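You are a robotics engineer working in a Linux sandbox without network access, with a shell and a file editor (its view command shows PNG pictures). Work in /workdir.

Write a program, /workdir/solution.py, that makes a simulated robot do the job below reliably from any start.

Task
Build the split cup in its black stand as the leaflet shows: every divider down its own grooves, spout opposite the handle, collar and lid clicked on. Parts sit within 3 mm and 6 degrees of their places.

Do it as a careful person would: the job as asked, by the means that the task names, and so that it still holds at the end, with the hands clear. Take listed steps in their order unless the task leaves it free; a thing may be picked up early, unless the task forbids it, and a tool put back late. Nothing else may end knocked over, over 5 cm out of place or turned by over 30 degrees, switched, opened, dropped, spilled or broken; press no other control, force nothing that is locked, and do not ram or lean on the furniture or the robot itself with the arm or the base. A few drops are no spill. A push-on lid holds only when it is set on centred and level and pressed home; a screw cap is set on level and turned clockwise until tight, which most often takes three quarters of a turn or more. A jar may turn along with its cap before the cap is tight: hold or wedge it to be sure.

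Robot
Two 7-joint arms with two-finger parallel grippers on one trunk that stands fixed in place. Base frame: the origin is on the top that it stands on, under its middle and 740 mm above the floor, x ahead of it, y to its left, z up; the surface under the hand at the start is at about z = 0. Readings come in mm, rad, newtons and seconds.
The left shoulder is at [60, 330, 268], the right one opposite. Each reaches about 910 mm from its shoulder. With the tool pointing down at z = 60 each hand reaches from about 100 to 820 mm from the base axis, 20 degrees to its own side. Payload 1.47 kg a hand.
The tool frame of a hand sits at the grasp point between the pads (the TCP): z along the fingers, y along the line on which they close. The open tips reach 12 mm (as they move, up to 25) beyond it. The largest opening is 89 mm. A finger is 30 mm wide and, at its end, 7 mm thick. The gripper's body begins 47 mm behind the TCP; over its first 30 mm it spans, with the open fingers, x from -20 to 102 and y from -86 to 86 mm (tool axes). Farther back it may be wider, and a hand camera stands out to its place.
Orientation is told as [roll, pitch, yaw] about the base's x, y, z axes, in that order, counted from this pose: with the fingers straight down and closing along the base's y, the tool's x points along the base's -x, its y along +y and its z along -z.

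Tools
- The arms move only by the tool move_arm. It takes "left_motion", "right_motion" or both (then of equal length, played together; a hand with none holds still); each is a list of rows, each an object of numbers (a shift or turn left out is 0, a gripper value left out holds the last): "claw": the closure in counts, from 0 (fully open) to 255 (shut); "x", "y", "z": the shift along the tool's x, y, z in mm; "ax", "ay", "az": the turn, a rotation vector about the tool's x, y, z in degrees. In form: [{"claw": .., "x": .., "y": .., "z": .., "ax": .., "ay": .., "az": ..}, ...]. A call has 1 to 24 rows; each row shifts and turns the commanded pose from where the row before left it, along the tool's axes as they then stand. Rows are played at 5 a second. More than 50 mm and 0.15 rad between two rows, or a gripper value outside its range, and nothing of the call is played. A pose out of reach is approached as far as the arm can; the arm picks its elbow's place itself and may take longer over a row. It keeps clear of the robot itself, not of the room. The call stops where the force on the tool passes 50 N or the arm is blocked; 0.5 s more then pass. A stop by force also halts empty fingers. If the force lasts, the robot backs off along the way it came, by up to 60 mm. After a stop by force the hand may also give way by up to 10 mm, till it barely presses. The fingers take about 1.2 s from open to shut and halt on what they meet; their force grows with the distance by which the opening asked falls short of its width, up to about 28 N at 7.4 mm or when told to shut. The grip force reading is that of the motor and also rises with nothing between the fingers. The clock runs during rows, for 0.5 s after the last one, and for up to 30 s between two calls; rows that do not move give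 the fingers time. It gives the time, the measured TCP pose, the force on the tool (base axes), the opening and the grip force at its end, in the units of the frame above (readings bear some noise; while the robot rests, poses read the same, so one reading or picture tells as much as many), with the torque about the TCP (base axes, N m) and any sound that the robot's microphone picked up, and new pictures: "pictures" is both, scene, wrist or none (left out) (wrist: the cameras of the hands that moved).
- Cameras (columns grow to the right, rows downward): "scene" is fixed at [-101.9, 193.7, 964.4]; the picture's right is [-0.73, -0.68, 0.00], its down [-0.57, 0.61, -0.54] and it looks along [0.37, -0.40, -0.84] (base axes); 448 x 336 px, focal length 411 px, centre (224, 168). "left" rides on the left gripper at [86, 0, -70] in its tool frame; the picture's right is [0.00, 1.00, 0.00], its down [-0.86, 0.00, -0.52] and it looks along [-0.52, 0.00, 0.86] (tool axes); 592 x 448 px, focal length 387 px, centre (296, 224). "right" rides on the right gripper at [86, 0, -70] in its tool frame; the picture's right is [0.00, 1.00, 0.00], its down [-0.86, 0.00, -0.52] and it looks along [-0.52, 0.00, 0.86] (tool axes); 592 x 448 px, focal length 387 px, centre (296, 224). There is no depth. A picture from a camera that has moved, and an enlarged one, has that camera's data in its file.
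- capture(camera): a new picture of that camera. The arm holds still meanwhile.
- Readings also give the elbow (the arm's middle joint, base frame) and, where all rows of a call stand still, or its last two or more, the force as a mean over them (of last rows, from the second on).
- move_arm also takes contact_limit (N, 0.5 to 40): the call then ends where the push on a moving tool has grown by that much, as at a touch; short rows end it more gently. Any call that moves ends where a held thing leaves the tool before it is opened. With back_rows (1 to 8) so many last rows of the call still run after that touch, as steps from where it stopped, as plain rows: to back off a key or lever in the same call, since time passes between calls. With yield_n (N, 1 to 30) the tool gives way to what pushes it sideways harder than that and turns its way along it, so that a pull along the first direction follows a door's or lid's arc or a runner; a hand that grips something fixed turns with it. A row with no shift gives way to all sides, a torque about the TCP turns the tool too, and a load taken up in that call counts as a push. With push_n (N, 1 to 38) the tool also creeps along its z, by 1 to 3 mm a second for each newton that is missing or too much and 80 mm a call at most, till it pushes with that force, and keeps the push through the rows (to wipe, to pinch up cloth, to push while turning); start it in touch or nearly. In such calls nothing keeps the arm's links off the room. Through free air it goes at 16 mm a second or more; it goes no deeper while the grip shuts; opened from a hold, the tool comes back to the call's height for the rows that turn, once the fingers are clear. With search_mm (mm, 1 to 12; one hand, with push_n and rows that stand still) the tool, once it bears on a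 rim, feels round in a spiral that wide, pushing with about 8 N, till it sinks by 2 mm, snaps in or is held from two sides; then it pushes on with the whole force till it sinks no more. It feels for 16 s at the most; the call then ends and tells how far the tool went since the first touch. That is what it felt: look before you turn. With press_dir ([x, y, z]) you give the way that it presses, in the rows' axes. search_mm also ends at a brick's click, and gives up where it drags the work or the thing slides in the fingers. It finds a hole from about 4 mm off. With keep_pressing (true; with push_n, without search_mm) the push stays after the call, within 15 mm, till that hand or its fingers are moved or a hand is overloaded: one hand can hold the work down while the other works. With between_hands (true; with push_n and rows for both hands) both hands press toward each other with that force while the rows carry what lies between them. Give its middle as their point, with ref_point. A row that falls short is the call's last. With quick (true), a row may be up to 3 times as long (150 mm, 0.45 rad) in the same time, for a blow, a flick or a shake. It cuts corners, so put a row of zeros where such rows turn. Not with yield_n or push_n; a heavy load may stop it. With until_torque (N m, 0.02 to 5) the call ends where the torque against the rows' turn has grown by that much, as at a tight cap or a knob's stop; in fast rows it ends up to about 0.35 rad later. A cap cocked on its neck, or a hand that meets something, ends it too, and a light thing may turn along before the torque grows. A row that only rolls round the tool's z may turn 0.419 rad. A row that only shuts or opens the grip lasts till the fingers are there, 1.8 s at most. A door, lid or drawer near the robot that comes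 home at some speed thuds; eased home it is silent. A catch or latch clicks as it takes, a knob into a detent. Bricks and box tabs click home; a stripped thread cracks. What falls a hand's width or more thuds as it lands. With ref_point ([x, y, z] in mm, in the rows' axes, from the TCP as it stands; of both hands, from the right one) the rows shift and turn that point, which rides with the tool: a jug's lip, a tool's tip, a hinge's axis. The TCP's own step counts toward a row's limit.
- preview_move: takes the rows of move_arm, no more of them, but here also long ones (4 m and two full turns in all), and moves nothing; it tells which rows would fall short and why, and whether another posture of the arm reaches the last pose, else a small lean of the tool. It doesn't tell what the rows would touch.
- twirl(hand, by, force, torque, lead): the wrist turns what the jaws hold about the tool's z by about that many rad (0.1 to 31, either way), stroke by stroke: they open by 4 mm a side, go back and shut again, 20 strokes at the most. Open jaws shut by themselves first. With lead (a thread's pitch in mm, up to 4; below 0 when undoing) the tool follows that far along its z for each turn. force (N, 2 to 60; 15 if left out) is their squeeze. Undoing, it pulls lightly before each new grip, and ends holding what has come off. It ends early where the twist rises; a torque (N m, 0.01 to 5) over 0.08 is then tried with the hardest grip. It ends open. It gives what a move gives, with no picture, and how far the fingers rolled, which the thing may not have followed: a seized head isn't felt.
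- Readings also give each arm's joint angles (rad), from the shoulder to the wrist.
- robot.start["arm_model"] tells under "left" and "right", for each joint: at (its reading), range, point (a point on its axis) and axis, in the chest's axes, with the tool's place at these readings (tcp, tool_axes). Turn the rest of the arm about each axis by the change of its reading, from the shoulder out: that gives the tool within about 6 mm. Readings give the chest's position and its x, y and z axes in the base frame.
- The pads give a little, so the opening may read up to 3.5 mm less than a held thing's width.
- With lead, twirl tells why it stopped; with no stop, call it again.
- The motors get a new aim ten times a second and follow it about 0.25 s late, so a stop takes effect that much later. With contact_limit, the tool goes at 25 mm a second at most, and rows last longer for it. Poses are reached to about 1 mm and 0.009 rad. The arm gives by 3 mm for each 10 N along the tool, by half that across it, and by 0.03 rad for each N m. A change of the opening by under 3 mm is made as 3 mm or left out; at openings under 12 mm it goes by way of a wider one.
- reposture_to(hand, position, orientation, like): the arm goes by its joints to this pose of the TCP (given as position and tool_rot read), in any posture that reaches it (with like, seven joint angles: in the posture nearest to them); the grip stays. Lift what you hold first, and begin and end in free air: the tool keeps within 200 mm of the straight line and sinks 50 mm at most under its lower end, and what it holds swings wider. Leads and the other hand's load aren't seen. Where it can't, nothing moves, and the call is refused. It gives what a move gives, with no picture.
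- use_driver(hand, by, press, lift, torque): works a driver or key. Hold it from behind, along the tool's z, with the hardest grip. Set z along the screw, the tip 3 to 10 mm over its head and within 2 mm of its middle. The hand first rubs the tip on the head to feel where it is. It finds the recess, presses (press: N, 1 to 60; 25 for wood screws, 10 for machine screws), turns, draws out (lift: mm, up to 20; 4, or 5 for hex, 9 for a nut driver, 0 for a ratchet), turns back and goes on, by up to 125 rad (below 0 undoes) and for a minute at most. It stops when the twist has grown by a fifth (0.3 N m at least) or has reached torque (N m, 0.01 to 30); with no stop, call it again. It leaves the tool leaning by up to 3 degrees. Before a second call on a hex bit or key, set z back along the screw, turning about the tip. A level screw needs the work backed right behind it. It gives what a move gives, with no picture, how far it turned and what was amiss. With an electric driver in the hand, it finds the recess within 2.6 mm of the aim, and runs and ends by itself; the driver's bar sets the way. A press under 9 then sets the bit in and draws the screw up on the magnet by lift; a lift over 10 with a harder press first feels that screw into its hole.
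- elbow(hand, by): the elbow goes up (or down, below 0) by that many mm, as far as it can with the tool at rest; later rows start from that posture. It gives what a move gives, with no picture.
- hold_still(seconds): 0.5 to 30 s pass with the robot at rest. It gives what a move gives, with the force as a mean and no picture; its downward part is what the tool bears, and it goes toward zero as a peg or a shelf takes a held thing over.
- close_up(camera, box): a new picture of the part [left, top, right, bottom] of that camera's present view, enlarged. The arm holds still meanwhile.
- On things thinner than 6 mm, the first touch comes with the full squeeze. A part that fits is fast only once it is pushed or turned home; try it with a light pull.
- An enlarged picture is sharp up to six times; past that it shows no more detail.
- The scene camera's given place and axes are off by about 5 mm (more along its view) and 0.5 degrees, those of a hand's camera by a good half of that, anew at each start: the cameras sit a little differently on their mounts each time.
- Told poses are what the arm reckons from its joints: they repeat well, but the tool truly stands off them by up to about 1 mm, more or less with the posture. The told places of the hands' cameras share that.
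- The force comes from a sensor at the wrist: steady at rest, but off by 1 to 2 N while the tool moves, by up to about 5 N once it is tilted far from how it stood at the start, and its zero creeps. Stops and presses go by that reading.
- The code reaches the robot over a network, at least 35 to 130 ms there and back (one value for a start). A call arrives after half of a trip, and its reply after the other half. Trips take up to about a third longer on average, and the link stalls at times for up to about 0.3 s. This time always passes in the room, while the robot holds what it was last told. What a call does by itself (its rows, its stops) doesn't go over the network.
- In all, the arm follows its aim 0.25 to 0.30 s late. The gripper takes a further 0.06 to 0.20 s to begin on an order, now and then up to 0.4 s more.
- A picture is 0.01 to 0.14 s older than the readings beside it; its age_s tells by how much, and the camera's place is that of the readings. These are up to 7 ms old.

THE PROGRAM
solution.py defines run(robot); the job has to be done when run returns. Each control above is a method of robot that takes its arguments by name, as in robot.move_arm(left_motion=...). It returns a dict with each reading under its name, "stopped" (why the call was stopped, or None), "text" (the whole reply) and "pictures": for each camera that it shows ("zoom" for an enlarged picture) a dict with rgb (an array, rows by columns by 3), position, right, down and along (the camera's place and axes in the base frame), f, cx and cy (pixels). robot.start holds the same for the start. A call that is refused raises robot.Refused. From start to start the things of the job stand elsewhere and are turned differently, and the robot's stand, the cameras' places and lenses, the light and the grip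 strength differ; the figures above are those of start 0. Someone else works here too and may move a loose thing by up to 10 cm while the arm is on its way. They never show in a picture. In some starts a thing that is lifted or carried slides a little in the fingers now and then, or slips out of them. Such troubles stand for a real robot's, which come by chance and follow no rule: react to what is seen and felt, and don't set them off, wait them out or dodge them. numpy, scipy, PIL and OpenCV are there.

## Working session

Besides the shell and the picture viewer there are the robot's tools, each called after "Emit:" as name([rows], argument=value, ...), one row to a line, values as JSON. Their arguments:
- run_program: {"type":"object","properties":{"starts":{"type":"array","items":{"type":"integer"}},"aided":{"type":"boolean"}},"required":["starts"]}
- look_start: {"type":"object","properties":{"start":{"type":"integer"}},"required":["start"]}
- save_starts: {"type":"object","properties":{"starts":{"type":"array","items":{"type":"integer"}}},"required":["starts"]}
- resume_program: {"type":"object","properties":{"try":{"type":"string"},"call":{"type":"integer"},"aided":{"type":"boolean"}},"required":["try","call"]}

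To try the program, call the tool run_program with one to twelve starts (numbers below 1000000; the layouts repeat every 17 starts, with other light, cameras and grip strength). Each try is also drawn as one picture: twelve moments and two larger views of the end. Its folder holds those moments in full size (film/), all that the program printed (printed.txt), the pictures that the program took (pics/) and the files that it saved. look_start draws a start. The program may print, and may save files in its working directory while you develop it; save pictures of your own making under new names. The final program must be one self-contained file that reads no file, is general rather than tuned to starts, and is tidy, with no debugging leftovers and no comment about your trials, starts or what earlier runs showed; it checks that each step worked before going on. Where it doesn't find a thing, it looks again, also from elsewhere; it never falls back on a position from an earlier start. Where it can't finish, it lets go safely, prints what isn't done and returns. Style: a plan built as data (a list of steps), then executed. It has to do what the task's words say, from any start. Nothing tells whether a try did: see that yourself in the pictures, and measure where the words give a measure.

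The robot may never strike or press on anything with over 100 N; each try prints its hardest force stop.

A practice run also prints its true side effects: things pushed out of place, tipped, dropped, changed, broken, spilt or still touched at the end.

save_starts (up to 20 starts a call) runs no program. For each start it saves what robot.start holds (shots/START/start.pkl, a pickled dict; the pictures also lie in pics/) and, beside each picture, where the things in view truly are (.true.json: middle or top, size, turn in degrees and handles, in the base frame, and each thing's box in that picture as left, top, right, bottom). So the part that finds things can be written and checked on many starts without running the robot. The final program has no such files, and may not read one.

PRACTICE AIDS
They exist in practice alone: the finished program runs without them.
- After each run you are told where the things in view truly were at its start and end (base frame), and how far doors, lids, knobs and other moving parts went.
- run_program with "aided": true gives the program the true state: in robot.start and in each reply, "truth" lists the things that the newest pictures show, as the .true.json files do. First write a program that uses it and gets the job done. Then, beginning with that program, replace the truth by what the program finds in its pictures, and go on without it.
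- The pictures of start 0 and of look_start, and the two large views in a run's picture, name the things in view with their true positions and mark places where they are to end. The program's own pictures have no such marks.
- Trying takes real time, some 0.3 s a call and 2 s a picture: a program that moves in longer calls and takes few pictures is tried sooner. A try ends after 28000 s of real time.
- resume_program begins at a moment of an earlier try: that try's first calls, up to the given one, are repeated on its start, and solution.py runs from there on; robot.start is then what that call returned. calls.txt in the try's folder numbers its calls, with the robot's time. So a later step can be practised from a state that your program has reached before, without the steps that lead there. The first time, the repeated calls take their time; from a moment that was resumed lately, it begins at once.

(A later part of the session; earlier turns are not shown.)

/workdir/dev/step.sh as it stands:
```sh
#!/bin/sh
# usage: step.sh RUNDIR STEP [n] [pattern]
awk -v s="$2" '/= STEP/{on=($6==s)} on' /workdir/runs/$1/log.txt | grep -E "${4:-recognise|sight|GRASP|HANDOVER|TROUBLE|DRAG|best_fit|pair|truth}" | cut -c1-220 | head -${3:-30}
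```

```bash
cd /workdir; P="recognise|inspect|sight|GRASP|HANDOVER|TROUBLE|DRAG|truth"; sh dev/step.sh 032_start231 1 22 "$P" | tail -19; echo; sh dev/step.sh 032_start234 8 30 "$P" | tail -26
```

```text
[119 227s 302r] TROUBLE INJECT drop [ 381. -133.  162.]
[121 230s 303r] TROUBLE Trouble('the orange divider slipped out of the fingers') <- insert travel mind_loads
[122 230s 304r]    truth (376, -153, 44, -80, 42) (359, 164, 47, -90, 1)
[134 255s 351r] recognise orange divider [450. 172.  42.] -> [373.5 156.4  16.3] yaw 93.8 z[-0.08  0.07  0.99] score 0.82 77 d026_rec_orange_divider.pkl
[136 280s 364r]   inspect -> [374.8 155.8  16.9] yaw 94.2 z[-0.09  0.07  0.99] 0.4 [0.82 0.4 ]
[141 291s 405r] recognise orange divider [ 369. -154.   42.] -> [ 359.4 -162.4   28.9] yaw -81.3 z[0.63 0.05 0.77] score 0.8 42 d027_rec_orange_divider.pkl
[143 316s 417r]   inspect -> [ 351.9 -158.3   16.3] yaw -81.2 z[0.64 0.06 0.76] 0.7 [0.83 0.7 ]
[145 319s 421r] sight orange divider [ 0.07  0.33 -0.72  0.06 -1.06 -0.38] [0.76] d028_sight_orange_divider.pkl
[145 319s 455r] DRAG left [ 374.3 -132.5  102.6] yaw -0.0 z[ 0.42 -0.   -0.91] [-140.    0.    0.]
[155 379s 491r] TROUBLE Trouble('no hand can get at the orange divider') <- fetch choose_grasp
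[156 379s 492r]    truth (313, -157, 46, -87, 65) (359, 164, 47, -90, 1)
[169 404s 528r] recognise orange divider [450. 170.  42.] -> [368.7 169.8  11.5] yaw 86.6 z[-0.08 -0.06  1.  ] score 0.8 57 d030_rec_orange_divider.pkl
[171 425s 538r]   inspect -> [362. 166.   8.] yaw 89.1 z[-0.02 -0.02  1.  ] 0.59 [0.95 0.59]
[177 437s 561r] recognise orange divider [297.  30.  42.] -> [246.5  85.6 113. ] yaw -89.8 z[ 0.19 -0.31 -0.93] score 0.61 12 d031_rec_orange_divider.pkl
[177 437s 561r]   inspect -> [246.5  85.6 113. ] yaw -89.8 z[ 0.19 -0.31 -0.93] 0.61 [0.62]
[181 458s 594r] recognise orange divider [ 275. -159.   42.] -> [ 316.3 -165.5    3.2] yaw -91.7 z[-0.5   0.13  0.85] score 0.87 31 d033_rec_orange_divider.pkl
[183 479s 603r]   inspect -> [ 318.3 -166.8   -1.5] yaw -91.4 z[-0.5   0.11  0.86] 0.76 [0.87 0.76]
[183 479s 605r] GRASP orange divider right 1 width 3 cost 0 [ 275.1 -157.    72.2] yaw 88.6 z[ 0.5  -0.11 -0.86]
[185 484s 608r] sight orange divider [-1.28  0.35  0.05  2.36  1.43 -4.97] [0.66] d034_sight_orange_divider.pkl

[487 836s 955r] TROUBLE Trouble('the collar slipped out of the fingers') <- insert travel mind_loads
[488 836s 956r]    truth (303, -190, 63, -15, 65)
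[493 841s 1014r] recognise collar [ 306. -179.   57.] -> [ 306.2 -203.8   80.7] yaw 93.5 z[ 0.6   0.67 -0.43] score 0.84 92 d080_rec_collar.pkl
[495 873s 1031r]   inspect -> [ 306.6 -203.6   81. ] yaw 93.5 z[ 0.6   0.68 -0.42] 0.57 [0.83 0.57]
[499 881s 1085r] recognise collar [ 326. -212.   57.] -> [ 324.5 -183.6   68.7] yaw -15.5 z[-0.61 -0.68  0.42] score 0.91 334 d082_rec_collar.pkl
[523 942s 1149r] recognise collar [ 305. -170.   57.] -> [ 324.7 -183.4   69. ] yaw 81.8 z[-0.61 -0.67  0.42] score 0.95 123 d084_rec_collar.pkl
[525 974s 1193r] recognise collar [ 327. -224.   57.] -> [ 325.6 -183.8   69.2] yaw -26.2 z[-0.61 -0.68  0.41] score 0.77 116 d085_rec_collar.pkl
[557 1043s 1266r] recognise collar [ 304. -198.   57.] -> [ 325.  -184.2   69.1] yaw -15.5 z[-0.61 -0.67  0.42] score 0.93 302 d087_rec_collar.pkl
[559 1075s 1311r] recognise collar [ 344. -190.   57.] -> [ 324.5 -183.5   68.5] yaw -27.9 z[-0.61 -0.68  0.42] score 0.94 122 d088_rec_collar.pkl
[561 1106s 1356r] recognise collar [ 313. -160.   19.] -> [ 324.1 -183.7   68.5] yaw -26.1 z[-0.61 -0.68  0.42] score 0.9 81 d089_rec_collar.pkl
[563 1137s 1380r] recognise collar [ 225. -234.   19.] -> [ 324.3 -183.1   68.7] yaw -15.7 z[-0.61 -0.68  0.41] score 0.92 165 d090_rec_collar.pkl
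[563 1137s 1380r] TROUBLE Trouble('the collar cannot be found') <- loose_part locate
[564 1137s 1384r]    truth (303, -190, 63, -15, 65)
[568 1150s 1417r] recognise collar [ 306. -178.   57.] -> [ 325.8 -183.    70.8] yaw -10.2 z[-0.61 -0.68  0.41] score 0.94 112 d092_rec_collar.pkl
[572 1188s 1468r] recognise collar [ 305. -201.   57.] -> [ 325.1 -183.7   69.6] yaw -15.6 z[-0.61 -0.68  0.42] score 0.91 185 d094_rec_collar.pkl
[596 1246s 1529r] recognise collar [ 307. -172.   57.] -> [ 325.1 -183.5   68.9] yaw 81.3 z[-0.61 -0.68  0.42] score 0.95 122 d096_rec_collar.pkl
[598 1278s 1576r] recognise collar [ 316. -236.   57.] -> [ 324.5 -183.3   68.9] yaw -15.3 z[-0.61 -0.68  0.42] score 0.94 220 d097_rec_collar.pkl
[630 1346s 1639r] recognise collar [ 304. -199.   57.] -> [ 324.7 -184.    69. ] yaw -15.4 z[-0.61 -0.67  0.42] score 0.96 329 d099_rec_collar.pkl
[632 1378s 1682r] recognise collar [ 344. -189.   57.] -> [ 324.4 -183.5   68.5] yaw -27.8 z[-0.61 -0.68  0.42] score 0.95 122 d100_rec_collar.pkl
[634 1409s 1725r] recognise collar [ 318. -163.   19.] -> [ 323.8 -183.6   68.3] yaw -20.2 z[-0.6  -0.68  0.42] score 0.92 97 d101_rec_collar.pkl
[634 1409s 1725r] TROUBLE Trouble('the collar cannot be found') <- loose_part locate
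[635 1409s 1739r]    truth (303, -190, 63, -15, 65)
[639 1441s 1771r] recognise collar [ 304. -176.   57.] -> [ 325.6 -183.3   69.9] yaw -10.2 z[-0.61 -0.68  0.41] score 0.94 110 d103_rec_collar.pkl
[643 1479s 1817r] recognise collar [ 328. -200.   19.] -> [ 324.5 -183.6   68.9] yaw -27.5 z[-0.61 -0.68  0.42] score 0.71 49 d105_rec_collar.pkl
[667 1539s 1878r] recognise collar [ 306. -172.   57.] -> [ 306.4 -202.8   79.7] yaw 95.7 z[ 0.61  0.68 -0.41] score 0.84 89 d107_rec_collar.pkl
[669 1570s 1921r] recognise collar [ 316. -236.   57.] -> [ 325.3 -183.2   69.3] yaw -8.5 z[-0.61 -0.67  0.41] score 0.89 136 d108_rec_collar.pkl
```

```bash
cd /workdir; wc -l src/*.py; cat src/h_cell.py src/i_scout.py
```

```text
   87 src/a_geom.py
  131 src/b_shape.py
  193 src/c_parts.py
  159 src/d_fit.py
  314 src/e_find.py
   79 src/f_grasp.py
  226 src/g_arm.py
  168 src/h_cell.py
  128 src/i_scout.py
  159 src/j_handle.py
  316 src/k_build.py
 1960 total
# ---------------------------------------------------------------- moving about among the things

JOINT_STEPS = np.array([0.08] * 6 + [0.25])
FLIGHT_HEIGHT = 115
EXITS = np.array([Z * rise for rise in (0, 55, 125, 205)]
                 + [Z * rise + 90 * spoke(way) for rise in (0, 125) for way in range(0, 360, 45)])
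MAST = np.vstack([(0, 0, 30), (30, 0, 100), np.linspace((-20, 0, 120), (-220, 0, 520), 8)])
MAST_RADIUS = 60
ARM_MARGIN = 25     # what the robot itself keeps between its arms


@dataclass(eq=False)
class Part:
    kind: Kind
    pose: np.ndarray
    base: 'Part' = None     # the part that it has been built into
    lost: bool = False      # the pose is only where it was seen last

    @property
    def shape(self):
        return self.kind.sketch

    @property
    def middle(self):
        return carry(self.pose, self.kind.middle)

    def together_with(self, others):
        """The kind of thing that this part makes with others that are built into it."""
        shape, sketch = Shape(2.5), Shape(4)
        for part in (self, *others):
            shape.join(part.kind.shape, inverse(self.pose) @ part.pose)
            sketch.join(part.kind.sketch, inverse(self.pose) @ part.pose)
        return replace(self.kind, shape=shape, sketch=sketch)


class Cell:
    """The two arms and what is known of the things around them."""

    def __init__(self, robot):
        self.arms = left, right = Arm(robot, 'left'), Arm(robot, 'right')
        left.other, right.other = right, left
        self.mishaps = Trouble, robot.Refused
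        self.parts, self.boards = [], {}
        self.room = Body(room_shape(), np.eye(4))
        self.leaflet = Body(Shape(5000).box((520, 740), (-900, 900), (0, 270)), np.eye(4))
        self.dice, self.variety = np.random.default_rng(0), 0

    @property
    def free_arms(self):
        return [arm for arm in self.arms if not arm.load]

    @property
    def built(self):
        return [part for part in self.parts if part.base or part.kind is STAND]

    def put(self, part, pose):
        """Notes a part's new pose; what it is built together with goes along."""
        moved = pose @ inverse(part.pose)
        for member in self.built if part in self.built else [part]:
            member.pose, member.lost = moved @ member.pose, False

    def parts_near(self, point, reach):
        return [part for part in self.parts if not part.lost and norm(part.middle - point) < reach]

    def things_besides(self, part):
        """What is known to stand on the table, apart from one part."""
        parts = [other for other in self.parts if not other.lost and other is not part]
        return [self.leaflet, *self.boards.values(), *parts]

    def clearance(self, stance, other, skip=()):
        """The least gap between an arm and the things, the other arm and its own column."""
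        radii, foot = Stance.RADII, Stance.FOOT
        links, link_radii = stance.balls[foot:], radii[foot:]
        fixed = np.vstack([other.balls, MAST, stance.balls[:foot]])
        gaps = [cdist(other.balls, links) - radii[:, None] - link_radii - ARM_MARGIN,
                cdist(MAST, links) - MAST_RADIUS - link_radii,
                cdist(stance.skin, fixed) - np.r_[radii, [MAST_RADIUS] * len(MAST), radii[:foot]]]
        for thing in (self.room, other.bodies[0], *self.things_besides(stance.load)):
            if thing not in skip:
                gaps.append(gaps_to(thing, links) - link_radii)
                if gaps_to(thing, stance.tool[None, :3, 3])[0] < 180:
                    gaps += [gap_between(body, thing) for body in stance.bodies]
        return min(map(np.min, gaps))

    def room_for(self, arm, poses, opening, skip):
        """The clearance of an empty hand at some poses, the other arm being parked; negative if out of reach."""
        postures, reached = arm.chain.solve(poses)
        return min(self.clearance(Stance(arm, joints, opening), arm.other.parked, skip)
                   for joints in postures) if reached.all() else -100

    def can_swing(self, arm, start, end):
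        other, count = arm.other.stance(), 2 + int(np.abs((end - start) / JOINT_STEPS).max())
        return all(self.clearance(arm.stance(joints), other) > 10 for joints in np.linspace(end, start, count))

    def exits(self, arm, pose, joints):
        """Poses in free air, with their postures, to which a hand can go straight from a pose."""
        stance, other = arm.stance(joints), arm.other.stance()
        tight = min(3, self.clearance(stance, other)) - 3
        lift = Z * max(0, FLIGHT_HEIGHT - stance.lowest)
        for way in EXITS + lift:
            poses = np.array([shift(*step) @ pose for step in np.linspace(way, 0, 1 + int(norm(way) / 15), False)])
            postures, reached = arm.chain.converge(poses, np.tile(joints, (len(poses), 1)))
            gaps = (self.clearance(arm.stance(posture), other) for posture in postures)
            if reached.all() and next(gaps) > 12 and all(gap > tight for gap in gaps):
                yield poses[0], postures[0]

    def route(self, arm, goal):
        """A pose in free air near the hand, and the postures by which the arm swings from there to a goal; or None."""
        (final,), (reached,) = arm.chain.solve(goal)
        if not reached or self.clearance(arm.stance(final), arm.other.stance()) < 0:
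            return None
        for count, vias in ((1, [[]]), (5, [[], *arm.waypoints[:, None]])):
            ends = (itertools.islice(self.exits(arm, *end), count) for end in ((arm.aim, arm.joints), (goal, final)))
            for via, (start, first), (_, last) in itertools.product(vias, *ends):
                if all(self.can_swing(arm, a, b) for a, b in zip([first, *via], [*via, last])):
                    return start, [*via, last]
        return None

    def travel(self, arm, goal, route=None):
        """Takes a hand up, across and down to a pose."""
        route = route or self.route(arm, goal)
        if route is None:
            raise Trouble(f'the {arm.side} arm finds no free way')
        start, postures = route
        if not ((arm.is_at(start) or arm.move(start)) and all(map(arm.jump, postures))
                and (arm.is_at(goal) or arm.move(goal, contact_limit=8))):
            raise Trouble(f'the {arm.side} arm was stopped on its way')

    def park(self, arm):
        if not arm.is_at(arm.park_pose):
            route = self.route(arm, arm.park_pose)
            if route is None:
                self.travel(arm.other, arm.other.park_pose)
            self.travel(arm, arm.park_pose, route)

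    def take_view(self, arm, spot, distance, bearings, elevations=(60, 48, 72), skip=(), avoid=()):
        """Brings a camera to look at the origin of the frame spot, if it can from the first of the directions."""
        ways = list(itertools.product(enumerate(bearings), enumerate(elevations), (0, -35, 35), (1, 1.25)))
        poses = [spot @ turn(Z, bearing) @ turn(Y, -90 - elevation) @ turn(Z, roll - 90)
                 @ shift(z=-distance * far) @ inverse(arm.mount) for (_, bearing), (_, elevation), roll, far in ways]
        postures, reached = arm.chain.solve(poses)
        costs = ([2 * k / len(bearings) + m + abs(roll) / 30 + 5 * far for (k, _), (m, _), roll, far in ways]
                 + 0.3 * norm(postures - arm.joints) + self.dice.uniform(0, self.variety, len(ways)))
        others = arm.other.stance(), *avoid
        for k in sorted(np.flatnonzero(reached), key=costs.item):
            stance = Stance(arm, postures[k], FULL_OPENING)
            if (all(self.clearance(stance, other) > 15 for other in others)
                    and self.in_sight(spot[:3, 3], (stance.tool @ arm.mount)[:3, 3], (stance, others[0]), skip)
                    and (route := self.route(arm, poses[k]))):
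                with contextlib.suppress(arm.robot.Refused):
                    self.travel(arm, poses[k], route)
                    if arm.opening < 80:
                        arm.set_opening(FULL_OPENING)
                    return
        raise Trouble(f'the {arm.side} camera cannot get a view')

    def in_sight(self, point, eye, stances, skip):
        line = np.linspace(point, eye, 30)
        parts = [part for part in self.parts if not part.lost and part not in skip and norm(part.middle - point) > 45]
        return (all((cdist(line, stance.balls) > Stance.RADII + 5).all() for stance in stances)
                and all(gaps_to(thing, line).min() > 2 for thing in (self.leaflet, *parts)))

    def look(self, arm, point=None, span=None, skip=(), slack=FIXED):
        """A view from where the hand stands; the parts to skip are those that will be fitted to it."""
        blockers = [arm.gripper, hand_at(arm.other.pose, arm.other.opening), self.leaflet]
        if point is not None:
            blockers += [Body(part.shape, part.pose) for part in self.parts_near(point, 170) if part not in skip]
        return arm.view(arm.picture(point, span), arm.pose, blockers, slack)
# ---------------------------------------------------------------- finding the parts on the table

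def oblique_bearings(pose, usual):
    """Bearings near a usual one from which a part in this pose is seen neither from its face nor from its edge."""
    return sorted(range(0, 360, 20), key=lambda bearing: abs((bearing - heading(pose[:3, 0])) % 90 - 45)
                  + 0.2 * abs((bearing - usual + 180) % 360 - 180))


class Scout(Cell):
    """Knows how to find things."""

    def overview(self, bearings=(45, 0, -45), radius=360):
        """Wide pictures of the whole table, each with its arm and where the gripper stood."""
        shots = []
        for arm, bearing in itertools.product(self.free_arms, bearings):
            eye = arm.aloft(bearing, radius, 560) @ turn(Z, bearing * arm.outward / 2) @ turn(Y, 25)
            with contextlib.suppress(*self.mishaps):
                self.park(arm.other)
                self.travel(arm, eye @ shift(*-arm.mount[:3, 3]))
                arm.set_opening(FULL_OPENING)
                shots.append((arm, arm.gripper, arm.picture()))
        return shots

    def views_of(self, shots):
        return [arm.view(picture, gripper.pose, [gripper, self.leaflet]) for arm, gripper, picture in shots]

    def survey(self):
        """Finds how the cameras sit on the hands and how they tint, then the leaflet and the parts."""
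        shots = self.overview()
        for arm, own in itertools.groupby(shots, key=lambda shot: shot[0]):
            pictures = [picture for _, _, picture in own]
            arm.gains = white_balance(pictures)
            mount, score = camera_mount(pictures, arm.mount, FULL_OPENING)
            if score > SURE:
                arm.mount = mount
        leaflet = find_leaflet(self.views_of(shots))
        if leaflet is not None:
            self.leaflet = Body(easel_shape(), leaflet)
        views = self.views_of(shots)
        for kind in KINDS:
            for pose in itertools.islice(self.discover(kind, views), kind.count):
                self.parts.append(Part(kind, pose))

    def handiest(self, place):
        """The free arm that suits a place best; the other one makes way."""
        arm = min(self.free_arms, key=lambda arm: arm.strain(place) + self.dice.uniform(0, 100 * self.variety))
        self.park(arm.other)
        return arm

    def taken(self, kind, place, reach):
        """Whether a known part of this colour is at a place."""
        return any(part.kind.colour == kind.colour and not part.lost
                   and norm(place - part.middle) < reach * part.kind.radius for part in self.parts)

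    def discover(self, kind, views, fallen=False):
        """Goes to look at what seems to be of this kind in wide views, and yields the poses that prove right."""
        rests = kind.rests + (kind.falls + [ON_CUP @ rest for rest in kind.rests] if fallen else [])
        seen = sorted((item for view in views for item in sightings(view, kind, rests)), key=lambda item: -item[0])
        tried = []
        for rating, pose in seen:
            place = carry(pose, kind.middle)
            if rating < 0.2 or len(tried) > 4:
                return
            afloat = fallen and place[2] > ON_CUP[2, 3] and all(norm(place - part.middle) > 90 for part in self.built)
            if not afloat and not self.taken(kind, place, 0.6) and all(norm(place - other) > 30 for other in tried):
                tried.append(place)
                with contextlib.suppress(*self.mishaps):
                    body = self.inspect(kind, pose, fallen)
                    if body.score > SURE and not self.taken(kind, carry(body.pose, kind.middle), 0.2):
                        if kind.in_holder(body.pose) and (board := find_board(kind.board, body.pose, views)):
                            self.boards[kind.board] = board
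                        yield body.pose

    def inspect(self, kind, pose, fallen):
        """The best fit about a pose, seen from close by. A doubtful one has to stand a look from another side."""
        place, span = carry(pose, kind.middle), 2 * kind.radius + 50
        arm = self.handiest(place)
        self.take_view(arm, shift(*place), 300, oblique_bearings(pose, heading(place - arm.foot)))
        view = self.look(arm, place, span + 50 * fallen)
        heap = max((skin_of(part)[:, 2].max() for part in self.parts_near(place, 130)), default=BOARD)
        body = recognise(view, kind, place, fallen, heap)
        if body.score > SURE and (fallen or body.score < 0.78):
            place = carry(body.pose, kind.middle)
            self.take_view(arm, shift(*place), 300, heading(view.eye - place) + np.array([50, -50, 90, -90]))
            views = [view, self.look(arm, place, span, slack=VIEW_SLACK)]
            depths = [shift(*unit(view.eye - place) * way) @ body.pose for way in range(-16, 17, 4)]
            body = best_fit(kind, refine(kind, body.pose, views, (6, 4, 2, 1, 0.6)), depths, views)
            body.score = min(body.score, *body.scores)
        return body

    def searches(self, place):
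        """Ever wider views: of a place, if one is given, then of the whole table, then of that from elsewhere."""
        for turned in () if place is None else (0, 150):
            with contextlib.suppress(*self.mishaps):
                arm = self.handiest(place)
                bearings = heading(place - arm.foot) + turned + np.array([0, 40, -40, 80, -80])
                self.take_view(arm, shift(*place[:2]), 450, bearings, (78, 62), self.parts)
                yield [self.look(arm)]
        yield self.views_of(self.overview())
        yield self.views_of(self.overview((70, 20, -25, -70), 300))

    def locate(self, kind, place=None, fallen=False):
        for views in self.searches(place):
            for pose in self.discover(kind, views, fallen):
                return pose
        raise Trouble(f'the {kind.name} cannot be found')

    def loose_part(self, kind):
        """A part of this kind that is not built in yet; it is looked for if its place isn't known."""
        part = next((part for part in self.parts if part.kind is kind and not part.base), None)
        if part is None:
            part = Part(kind, self.locate(kind))
            self.parts.append(part)
        elif part.lost:
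            self.put(part, self.locate(kind, part.middle, fallen=kind is not STAND))
        return part

    def built_part(self, kind):
        """The stand or a part that is built into it. If they have been moved, they are looked for as a whole."""
        if len(self.built) > 1 and any(part.lost for part in self.built):
            stand = next(part for part in self.built if part.kind is STAND)
            whole = stand.together_with([part for part in self.parts if part.base])
            whole = replace(whole, colour='any', period=360, lookalikes=CUP.lookalikes)
            for part in self.built:
                part.lost = True
            self.put(stand, self.locate(whole, stand.middle))
        self.loose_part(STAND)
        return next(part for part in self.built if part.kind is kind)
```

```bash
cd /workdir; cat src/j_handle.py
```

```text
# ---------------------------------------------------------------- picking up, handing over and putting down

STANDOFF, RETREAT = 50, 90
VIEW_SLACK = (0.5, 0.5, 0.5, 0.15, 0.15, 0.15)  # of a camera against itself in another place
ARM_SLACK = (2, 2, 2, 0.5, 0.5, 0.5)            # of one arm's camera against the other's


def can_pass(first, second):
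    """Whether a hand can take a part by the second grasp while the other one holds it by the first, then leaves."""
    stages = (first, second, second.opening), (second, first, first.release)
    return all(gap_between(hand_at(holding.pose, holding.width), hand_at(moving.pose @ shift(z=-back), opening)) > 2
               for holding, moving, opening in stages for back in (0, 15, 30, STANDOFF))


class Handler(Scout):
    """Knows how to get a part into a hand."""

    def sight(self, arm, part, views):
        """Adds the hand's view to the earlier ones and brings the part's pose up to date with them."""
        kind, known, giver = part.kind, part.pose, arm.other
        for view in views:
            view.slack = VIEW_SLACK
        views.append(self.look(arm, part.middle, 2 * kind.radius + 30, [part]))
        body = polish(kind, refine(kind, known, views), views)
        if giver.load is part:
            body = best_fit(kind, body, slid_poses(kind, known, giver.pose, views), views)
        if min(body.score, body.scores[-1]) < SURE:
            part.lost = giver.load is not part
            raise Trouble(f'the {kind.name} is not where it was')
        part.pose = body.pose
        if giver.load is part:
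            giver.note_grip()
        if norm(difference(known, part.pose)[:5]) > 15 or kind.period and norm(difference(known, part.pose)) > 15:
            raise Trouble(f'the {kind.name} lies otherwise than it seemed')

    def pick(self, arm, part, grasp):
        """Looks at a part from two places and closes the fingers on it."""
        spot = frame((part.pose @ grasp.pose @ turn(X, 180))[:3, :3], part.middle)
        self.take_view(arm, spot, 260, (55, -55, 35, -35, 80, -80, 110, -110, 140, -140), skip=[part])
        views = []
        self.sight(arm, part, views)
        arm.set_opening(grasp.opening)
        self.travel(arm, part.pose @ grasp.pose @ shift(z=-STANDOFF))
        self.sight(arm, part, views)
        goal = part.pose @ grasp.pose
        if self.reach_for(arm, goal, grasp):
            arm.set_opening(grasp.width - 9)
            if max(1.5, grasp.width - 4) < arm.opening < grasp.width + 3:
                arm.set_opening(0)
                arm.load, arm.grip = part, Grasp(inverse(part.pose) @ arm.pose, arm.opening)
                arm.grip.pose = arm.grip.pose @ offset(difference(arm.grip.pose, grasp.pose) * [0, 1, 0, 1, 0, 1])
                return
            arm.set_opening(grasp.opening)
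        arm.move(goal @ shift(z=-STANDOFF))
        raise Trouble(f'the fingers missed the {part.kind.name}')

    @staticmethod
    def reach_for(arm, goal, grasp):
        """Brings the open fingers around a part; tells whether they got deep enough. They grow longer as they shut."""
        growth = tip_reach(grasp.width) - tip_reach(grasp.opening)
        free = all(arm.move(goal @ shift(z=-back), contact_limit=5) for back in (32, 12 * grasp.shallow))
        if free and grasp.shallow:
            free = arm.move(goal @ shift(z=growth + 5), pace=1.5, contact_limit=3)
        if not free:
            arm.move(arm.aim @ shift(z=min(0, (1.5 if grasp.shallow else -0.5) - growth)))
        return difference(arm.aim, goal)[2] < (4 if grasp.shallow else 8)

    def open_grasps(self, part, at):
        """The ways in which a hand could take a part that lay in some pose, as (arm, grasp, clearance)."""
        for arm, grasp in itertools.product(self.arms, GRASPS[part.kind]):
            pose = at @ grasp.pose
            if pose[2, 2] < -0.3:
                gap = self.room_for(arm, [pose @ shift(z=-back) for back in (3, STANDOFF)], grasp.opening, [part])
                if gap > 1:
                    yield arm, grasp, gap

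    def drag_ways(self, part):
        """The ways along which a part can slide; first those after which a hand can take it, and with most room."""
        def room(way):
            return min(gap_between(Body(part.shape, shift(*way) @ part.pose), thing)
                       for thing in self.things_besides(part))

        def promise(way):
            graspable = any(gap > 4 for _, _, gap in self.open_grasps(part, shift(*way) @ part.pose))
            return graspable, room(way) + self.dice.uniform(0, 5 * self.variety)

        ways = [length * spoke(bearing) for length in (30, 70, 140) for bearing in range(0, 360, 20)]
        least = min(2, room(0 * Z)) - 1
        free = [way for way in ways if all(room(step) > least for step in np.linspace(way, 0, 6, False))]
        return sorted(free, key=promise, reverse=True)

    def choose_drag(self, part):
        """An arm, a pose that puts its shut fingertips on a part's leading edge, and the way from there."""
        skin = skin_of(part)
        top = skin[skin[:, 2] > skin[:, 2].max() - 4]
        for way in self.drag_ways(part):
            edge = top[np.argmax(top @ way)]
            spot = shift(*(edge + 12 * unit((part.middle - edge) * [1, 1, 0])))
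            for tilt, yaw, arm in itertools.product((0, 25, 45), range(0, 360, 30), self.arms):
                tool = spot @ turn(Z, yaw) @ turn(Y, tilt) @ shift(z=tip_reach(0) + 0.3 * tilt) @ DOWN
                if self.room_for(arm, [shift(*step + 6 * Z) @ tool for step in (0, way, STANDOFF * Z)], 0, [part]) > 3:
                    return arm, tool, way
        raise Trouble(f'no hand can get at the {part.kind.name}')

    def drag(self, part):
        """Draws a part that no hand can grasp toward free room, under the shut fingertips."""
        arm = self.handiest(part.middle)
        self.take_view(arm, shift(*part.middle), 260, range(0, 360, 40), skip=[part])
        self.sight(arm, part, [])
        part.lost = True
        arm, tool, way = self.choose_drag(part)
        self.park(arm.other)
        arm.set_opening(0)
        self.travel(arm, shift(z=STANDOFF) @ tool)
        arm.move(shift(z=-30) @ tool, pace=2, contact_limit=4)
        for step in (-1.5 * Z, way, STANDOFF * Z):
            arm.move(shift(*step) @ arm.aim, pace=5, contact_limit=15)

    def meeting(self, giver, part, first, second):
        """A pose of a part in which both hands can hold it by these grasps, and can back away from it; or None."""
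        taker = giver.other
        level = lean((second.pose - first.pose)[:3, 2] * giver.outward, Y) @ shift(*-part.kind.middle)
        ways = itertools.product((200, 290), (0, -30, 30), (0, -25, 25), range(0, 360, 30))
        poses = np.array([shift(400, 0, height) @ turn(Z, yaw) @ turn(X, tip) @ turn(Y, roll) @ level
                          for height, yaw, tip, roll in ways])
        holds = itertools.product((0, RETREAT + 20), ((giver, first), (taker, second)))
        postures, reached = zip(*(arm.chain.solve(poses @ grasp.pose @ shift(z=-back)) for back, (arm, grasp) in holds))
        twists = sum((joints - EASY_POSTURE) ** 2 @ [0, 0, 2, 1, 1, 0.3, 0.3] for joints in postures)
        costs = poses[:, 2, 3] / 90 + twists + self.dice.uniform(0, self.variety, len(poses))
        for k in sorted(np.flatnonzero(np.all(reached, axis=0)), key=costs.item):
            pair = (Stance(giver, postures[0][k], first.width, part, first),
                    Stance(taker, postures[1][k], second.opening))
            if all(self.clearance(one, other, [part, other.bodies[0]]) > 30 for one, other in (pair, pair[::-1])):
                return poses[k]
        return None

    def hand_over(self, giver, grasp, meeting):
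        part, taker = giver.load, giver.other
        self.park(taker)
        self.travel(giver, meeting @ giver.grip.pose)
        self.pick(taker, part, grasp)
        giver.let_go(retreat=RETREAT)
        self.park(giver)

    def free_spot(self, arm):
        """A handy place on the table with room around it."""
        spots = np.array(list(itertools.product(range(200, 451, 25), range(-600, 601, 25), [BOARD])))
        room = np.min([gaps_to(thing, spots) for thing in self.things_besides(arm.load)], axis=0, initial=140)
        return spots[np.argmax(room - 0.1 * np.array([arm.strain(spot) for spot in spots]))]

    def put_down(self, arm, elsewhere=True):
        """Lowers what a hand holds, over a free spot or where it is, until it touches, and lets go."""
        part = arm.load
        if elsewhere:
            self.park(arm.other)
            self.travel(arm, shift(*(self.free_spot(arm) - part.middle)[:2], 45 - arm.stance().lowest) @ arm.aim)
        arm.move(shift(z=-3 - arm.stance().lowest) @ arm.aim, pace=2, contact_limit=3)
        arm.let_go(retreat=STANDOFF)
        part.lost = True
```

```bash
cd /workdir; cat src/k_build.py
```

```text
# ---------------------------------------------------------------- the plan

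@dataclass(eq=False)
class Step:
    """One part goes straight down into its seat in another."""
    kind: Kind
    base: Kind
    seat: np.ndarray            # its pose in the base's frame
    entry: float                # how high over the seat it first meets the base
    play: float                 # how far off it may be there
    press: np.ndarray           # where on the part the fingertips push it home
    spread: float = 0           # how far open the fingers are then
    clicks: bool = False
    nose: tuple = (0, 0, 0)     # the point of the part that has to hit
    span: float = 150           # how much the cameras show around that point


PLAN = [
    Step(CUP, STAND, shift(z=12), entry=10, play=1.5, press=shift(z=80), spread=FULL_OPENING, span=190),
    *(Step(kind, CUP, shift(y=(k - 2.5) * GROOVE_PITCH, z=4), entry=76, play=1.0, press=shift(z=75) @ turn(Z, 70))
      for k, kind in enumerate((ORANGE, YELLOW, PINK, PINK, YELLOW, ORANGE))),
    Step(HANDLE, CUP, shift(x=73.5, z=18), entry=46, play=0.45, press=shift(x=-6, z=50) @ turn(Z, 90),
         nose=(-21.5, 0, 0), span=80),
    Step(COLLAR, CUP, shift(z=73), entry=7, play=0.7, press=shift(z=29), spread=FULL_OPENING, clicks=True),
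    Step(COMB, COLLAR, shift(x=-73.1, z=9.8), entry=19.2, play=0.45, press=shift(z=34), span=70),
    Step(LID, COLLAR, shift(z=23), entry=6, play=0.7, press=shift(z=32), clicks=True),
]


# ---------------------------------------------------------------- carrying out one step

class Job:
    """The work on one step. Whatever goes wrong, the next attempt goes on from how things stand then."""
    ATTEMPTS = 12

    def __init__(self, cell, step):
        self.cell, self.step = cell, step
        self.base = self.part = None
        self.tried = Counter()          # how often each arm has gone for each grasp, and any for each site
        self.arm = self.seat = None     # the hand that has brought the part over a seat, and that seat

    def run(self):
        setbacks = 0    # in a row, with the part in hand
        for count in range(self.ATTEMPTS):
            self.cell.variety = min(count, 4)
            try:
                if setbacks > 2 and not self.base.lost:
                    self.put_down()
                return self.attempt()
            except self.cell.mishaps as mishap:
                reason, setbacks = str(mishap), setbacks % 3 + 1 if self.holder else 0
        for elsewhere in (True, False):
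            with contextlib.suppress(*self.cell.mishaps):
                self.put_down(elsewhere)
        raise Trouble(reason)

    def attempt(self):
        cell, step = self.cell, self.step
        self.base = cell.built_part(step.base)
        if self.seat is not None and not self.holder and self.look_again():
            return
        if not self.holder:
            self.part = cell.loose_part(step.kind)
            self.fetch()
        for passes in (2, 1, 0):
            if not self.leads_to_seat(self.holder, self.holder.grip, 0):
                self.pass_on(passes)
        self.insert()
        if not self.settle():
            raise Trouble(f'the {step.kind.name} is not in its seat')

    @property
    def holder(self):
        return next((arm for arm in self.cell.arms if arm.load), None)

    @property
    def target(self):
        return self.base.pose @ self.seat

    @property
    def mouth(self):
        return carry(self.target, self.step.nose) + self.step.entry * Z

    @property
    def miss(self):
        """How far the part's nose is from its seat, in the base's axes."""
        return carry(inverse(self.base.pose) @ self.part.pose - self.seat, self.step.nose)

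    def put_down(self, elsewhere=True):
        if self.holder:
            self.cell.put_down(self.holder, elsewhere)
            self.seat = None

    # Choosing

    def release_height(self, tool, grasp):
        """How high over its pose at the seat a hand has room to open, or None if the part wouldn't be in by then."""
        return next((height for height in range(0, int(np.clip(self.step.entry - 12, 1, 33)), 2)
                     if all(gap_between(hand_at(shift(z=height) @ tool, opening), part) > 2
                            for opening in (grasp.width, grasp.release) for part in self.cell.built)), None)

    def choose_seat(self, arm, grasp):
        """Of the seats that are all alike, the handiest for a grasp; or None."""
        step, base = self.step, self.base
        period = min(step.kind.period, step.base.period)
        yaws = range(0, 360, period) if period else np.arange(0, 360, 30) - heading(base.pose[:3, 0])
        seats = [step.seat @ turn(Z, yaw) for yaw in yaws]
        tools = base.pose @ seats @ grasp.pose
        costs = np.abs(arm.chain.solve(tools)[0][:, 6])
        if step.kind is CUP:
            costs = [abs(pose[1, 0]) - 0.1 * pose[0, 0] for pose in base.pose @ seats]
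        for k in np.argsort(costs):
            release = self.release_height(tools[k], grasp)
            if release is not None:
                poses = [shift(z=height) @ tools[k] for height in (release, step.entry + 20)]
                if self.cell.room_for(arm, poses, grasp.release, [self.part, *self.cell.built]) > 5:
                    return seats[k]
        return None

    def choose_passing(self, giver, grip, passes):
        """The grasp and the meeting place for the first of so many hand-overs that lead to a seat; or None."""
        for grasp in sorted(GRASPS[self.step.kind], key=lambda grasp: grasp.cost):
            if can_pass(grip, grasp) and self.leads_to_seat(giver.other, grasp, passes - 1):
                meeting = self.cell.meeting(giver, self.part, grip, grasp)
                if meeting is not None:
                    return grasp, meeting
        return None

    def leads_to_seat(self, arm, grasp, passes):
        return (self.choose_passing(arm, grasp, passes) if passes else self.choose_seat(arm, grasp)) is not None

    def choose_grasp(self):
        """The handiest arm and grasp; best one that leads to a seat, else one to take the part to a better place."""
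        cell, part, choices = self.cell, self.part, []
        for arm, grasp, gap in cell.open_grasps(part, part.pose):
            pose = part.pose @ grasp.pose
            effort = 0.1 * arm.strain(pose[:3, 3]) + 5 * abs(arm.chain.solve(pose)[0][0, 6])
            doubt = 8 * max(0, 12 - gap) + 30 * self.tried[arm, grasp] + 25 * self.tried[grasp.site]
            choices.append((grasp.cost + angle_between(pose[:3, 2], -Z) + effort + doubt, arm, grasp))
        if not choices:
            cell.drag(part)
            raise Trouble(f'no hand can get at the {part.kind.name}')
        choices.sort(key=lambda choice: choice[0])
        for most, passes in itertools.product((3, self.ATTEMPTS), (0, 1, 2)):
            for _, arm, grasp in choices:
                if self.tried[grasp.site] < most and self.leads_to_seat(arm, grasp, passes):
                    return arm, grasp
        return choices[0][1:]

    # Seeing

    def watch(self):
        """Brings the second camera to look at the seat from the side."""
        arm, cell = self.arm, self.cell
        lowered = arm.chain.converge((shift(z=-self.miss[2]) @ arm.aim)[None], arm.joints[None])[0][0]
        bearings = heading(arm.aim[:3, 0]) + np.outer((70, 90, 50, 110, 130, 150), SIDES).ravel()
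        cell.take_view(arm.other, shift(*self.mouth), 300, bearings, (35, 45, 27),
                       [self.part, *cell.built], [Stance(arm, lowered, arm.opening)])

    def measure(self):
        """Looks with both hands at how the part and its base stand to each other; tells whether the part was seen."""
        cell, step, part, base = self.cell, self.step, self.part, self.base
        fittings = [other for other in cell.parts if other.base is base]
        views = [cell.look(self.arm, self.mouth + 8 * Z, max(step.span, 130), [part, base, *fittings]),
                 cell.look(self.arm.other, self.mouth + 8 * Z, step.span, [part, base, *fittings], ARM_SLACK)]
        if self.holder:
            guesses = slid_poses(part.kind, part.pose, self.arm.pose, views)
        else:
            guesses = [shift(z=height) @ self.target for height in np.arange(0, step.entry, 2.5)]
        seen, seen_base = fit_pair(part, Part(base.together_with(fittings), base.pose), views, guesses)
        if seen_base.score < 0.5:
            base.lost = True
            raise Trouble(f'the {base.kind.name} is not where it was')
        cell.put(base, seen_base.pose)
        if self.holder:
            seen = right_way_up(part.kind, seen, steadied(views, seen_base), margin=7)
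        if seen.score > SURE:
            part.pose, part.lost = seen.pose, False
        return seen.score > SURE

    def measure_held(self):
        before = self.part.pose
        if not self.measure():
            raise Trouble(f'the {self.step.kind.name} cannot be made out in the fingers')
        self.arm.note_grip()
        if norm(difference(before, self.part.pose)[3:]) > 20:
            raise Trouble(f'the {self.step.kind.name} has turned in the fingers')

    def stands_in_seat(self):
        """Whether the part that has been let go is seen to stand straight over its seat, deep enough to be pushed."""
        step, part = self.step, self.part
        part.pose, part.lost = self.target, True
        if not self.measure():
            return False
        off = difference(self.target @ shift(*step.kind.middle), part.pose @ shift(*step.kind.middle))
        keyed = step.kind.period and step.base.period
        return norm(off[:2]) < 2.5 and norm(off[3:5]) < 4 and (abs(off[5]) < 4 or not keyed)

    def look_again(self):
        """Sees from new places whether the part has got into its seat after all."""
        self.cell.park(self.arm.other)
        self.part.pose = self.target
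        bearings = heading(self.arm.aim[:3, 0]) + np.array([25, -25, 60, -60])
        self.cell.take_view(self.arm, shift(*self.mouth), 230, bearings, skip=self.cell.parts)
        self.watch()
        if self.settle():
            return True
        self.seat = None
        return False

    # Acting

    def fetch(self):
        arm, grasp = self.choose_grasp()
        self.tried.update([(arm, grasp), grasp.site])
        self.cell.park(arm.other)
        self.cell.pick(arm, self.part, grasp)
        self.tried[grasp.site] = 0
        arm.move(shift(z=35) @ arm.aim, pace=8)

    def pass_on(self, most):
        """Hands the part to the other arm, if at most so many hand-overs lead to a seat; else puts it down."""
        giver = self.holder
        for passes in range(1, most + 1):
            if passing := self.choose_passing(giver, giver.grip, passes):
                return self.cell.hand_over(giver, *passing)
        self.put_down()
        raise Trouble(f'the {self.step.kind.name} cannot be built in the way it was held')

    def tool_at(self, miss):
        return self.base.pose @ shift(*miss) @ self.seat @ self.arm.grip.pose

    def align(self, trim):
        """Brings the part just over its entry. The arm doesn't follow tiny steps, so it comes anew for each try."""
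        for _ in range(5):
            hover = self.tool_at(trim + Z * (self.step.entry + 2))
            for way in ((3, 3, 8), (0, 0, 4), (0, 0, 0)):
                self.arm.move(shift(*way) @ hover)
            if norm(self.miss[:2]) < 0.7 * self.step.play:
                break
            trim = trim - self.miss * [0.6, 0.6, 0]
        return trim

    def lower(self, release):
        """Feels whether the part enters, then lowers it; tells whether it went down."""
        arm, free = self.arm, self.arm.force[2]
        arm.move(shift(z=self.step.entry - 3 - self.miss[2]) @ arm.aim, pace=1.5)
        if arm.force[2] - free < 1.2:
            arm.move(shift(z=(release or -1) - self.miss[2]) @ arm.aim, pace=2, contact_limit=5)
            if self.miss[2] < (release + self.step.entry) / 2 + 1:
                return True
        arm.move(shift(z=self.step.entry + 6 - self.miss[2]) @ arm.aim, pace=8)
        return False

    def insert(self):
        arm = self.arm = self.holder
        seat = self.choose_seat(arm, arm.grip)
        self.cell.park(arm.other)
        self.cell.travel(arm, shift(z=self.step.entry + 20) @ self.base.pose @ seat @ arm.grip.pose)
        self.seat, arm.clicked, trim = seat, False, np.zeros(3)
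        self.watch()
        self.measure_held()
        for _ in range(10):
            trim = self.align(trim)
            self.measure_held()
            release = self.release_height(self.tool_at(0 * Z), arm.grip)
            if release is None:
                break
            if norm(self.miss[:2]) < self.step.play and self.lower(release):
                return arm.let_go(retreat=35)
        raise Trouble(f'the {self.step.kind.name} does not go in')

    def push_home(self):
        """Pushes on the part with the fingertips; one that has to click, harder and harder until it does."""
        arm, step = self.arm, self.step
        touch = self.part.pose @ step.press @ shift(z=tip_reach(step.spread))
        tools = [touch @ DOWN, touch @ HALF_TURN @ DOWN]
        tool = tools[np.argmin(np.abs(arm.chain.solve(tools)[0][:, 6]))]
        if not self.cell.route(arm, shift(z=25) @ tool):
            self.cell.park(arm.other)
        self.cell.travel(arm, shift(z=25) @ tool)
        arm.set_opening(step.spread)
        arm.move(shift(z=-3 - self.miss[2]) @ tool, pace=2, contact_limit=4 if step.clicks else 12)
        for force in (15, 22, 30, 38, 38):
            if step.clicks and not arm.clicked:
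                arm.play([{}] * 8, push_n=force)
        arm.move(shift(z=45) @ arm.aim)
        arm.aim = arm.pose
        if arm.other.is_at(arm.other.park_pose):
            self.watch()

    def settle(self):
        """Checks that the part sits home, and pushes it there if it only stands too high."""
        for pushes in range(3):
            if not self.stands_in_seat():
                break
            if self.miss[2] < 2 and (self.arm.clicked or not self.step.clicks) or self.miss[2] < 0.5 and pushes == 2:
                self.part.base = self.base
                return True
            if pushes < 2:
                self.push_home()
        return False


def run(robot):
    cell = Handler(robot)
    cell.survey()
    for done, step in enumerate(PLAN):
        try:
            Job(cell, step).run()
        except Trouble as trouble:
            print(f'Not built in, because {trouble}:', ', '.join(step.kind.name for step in PLAN[done:]))
            break
    for arm in 2 * cell.arms:
        with contextlib.suppress(*cell.mishaps):
            cell.park(arm)
```

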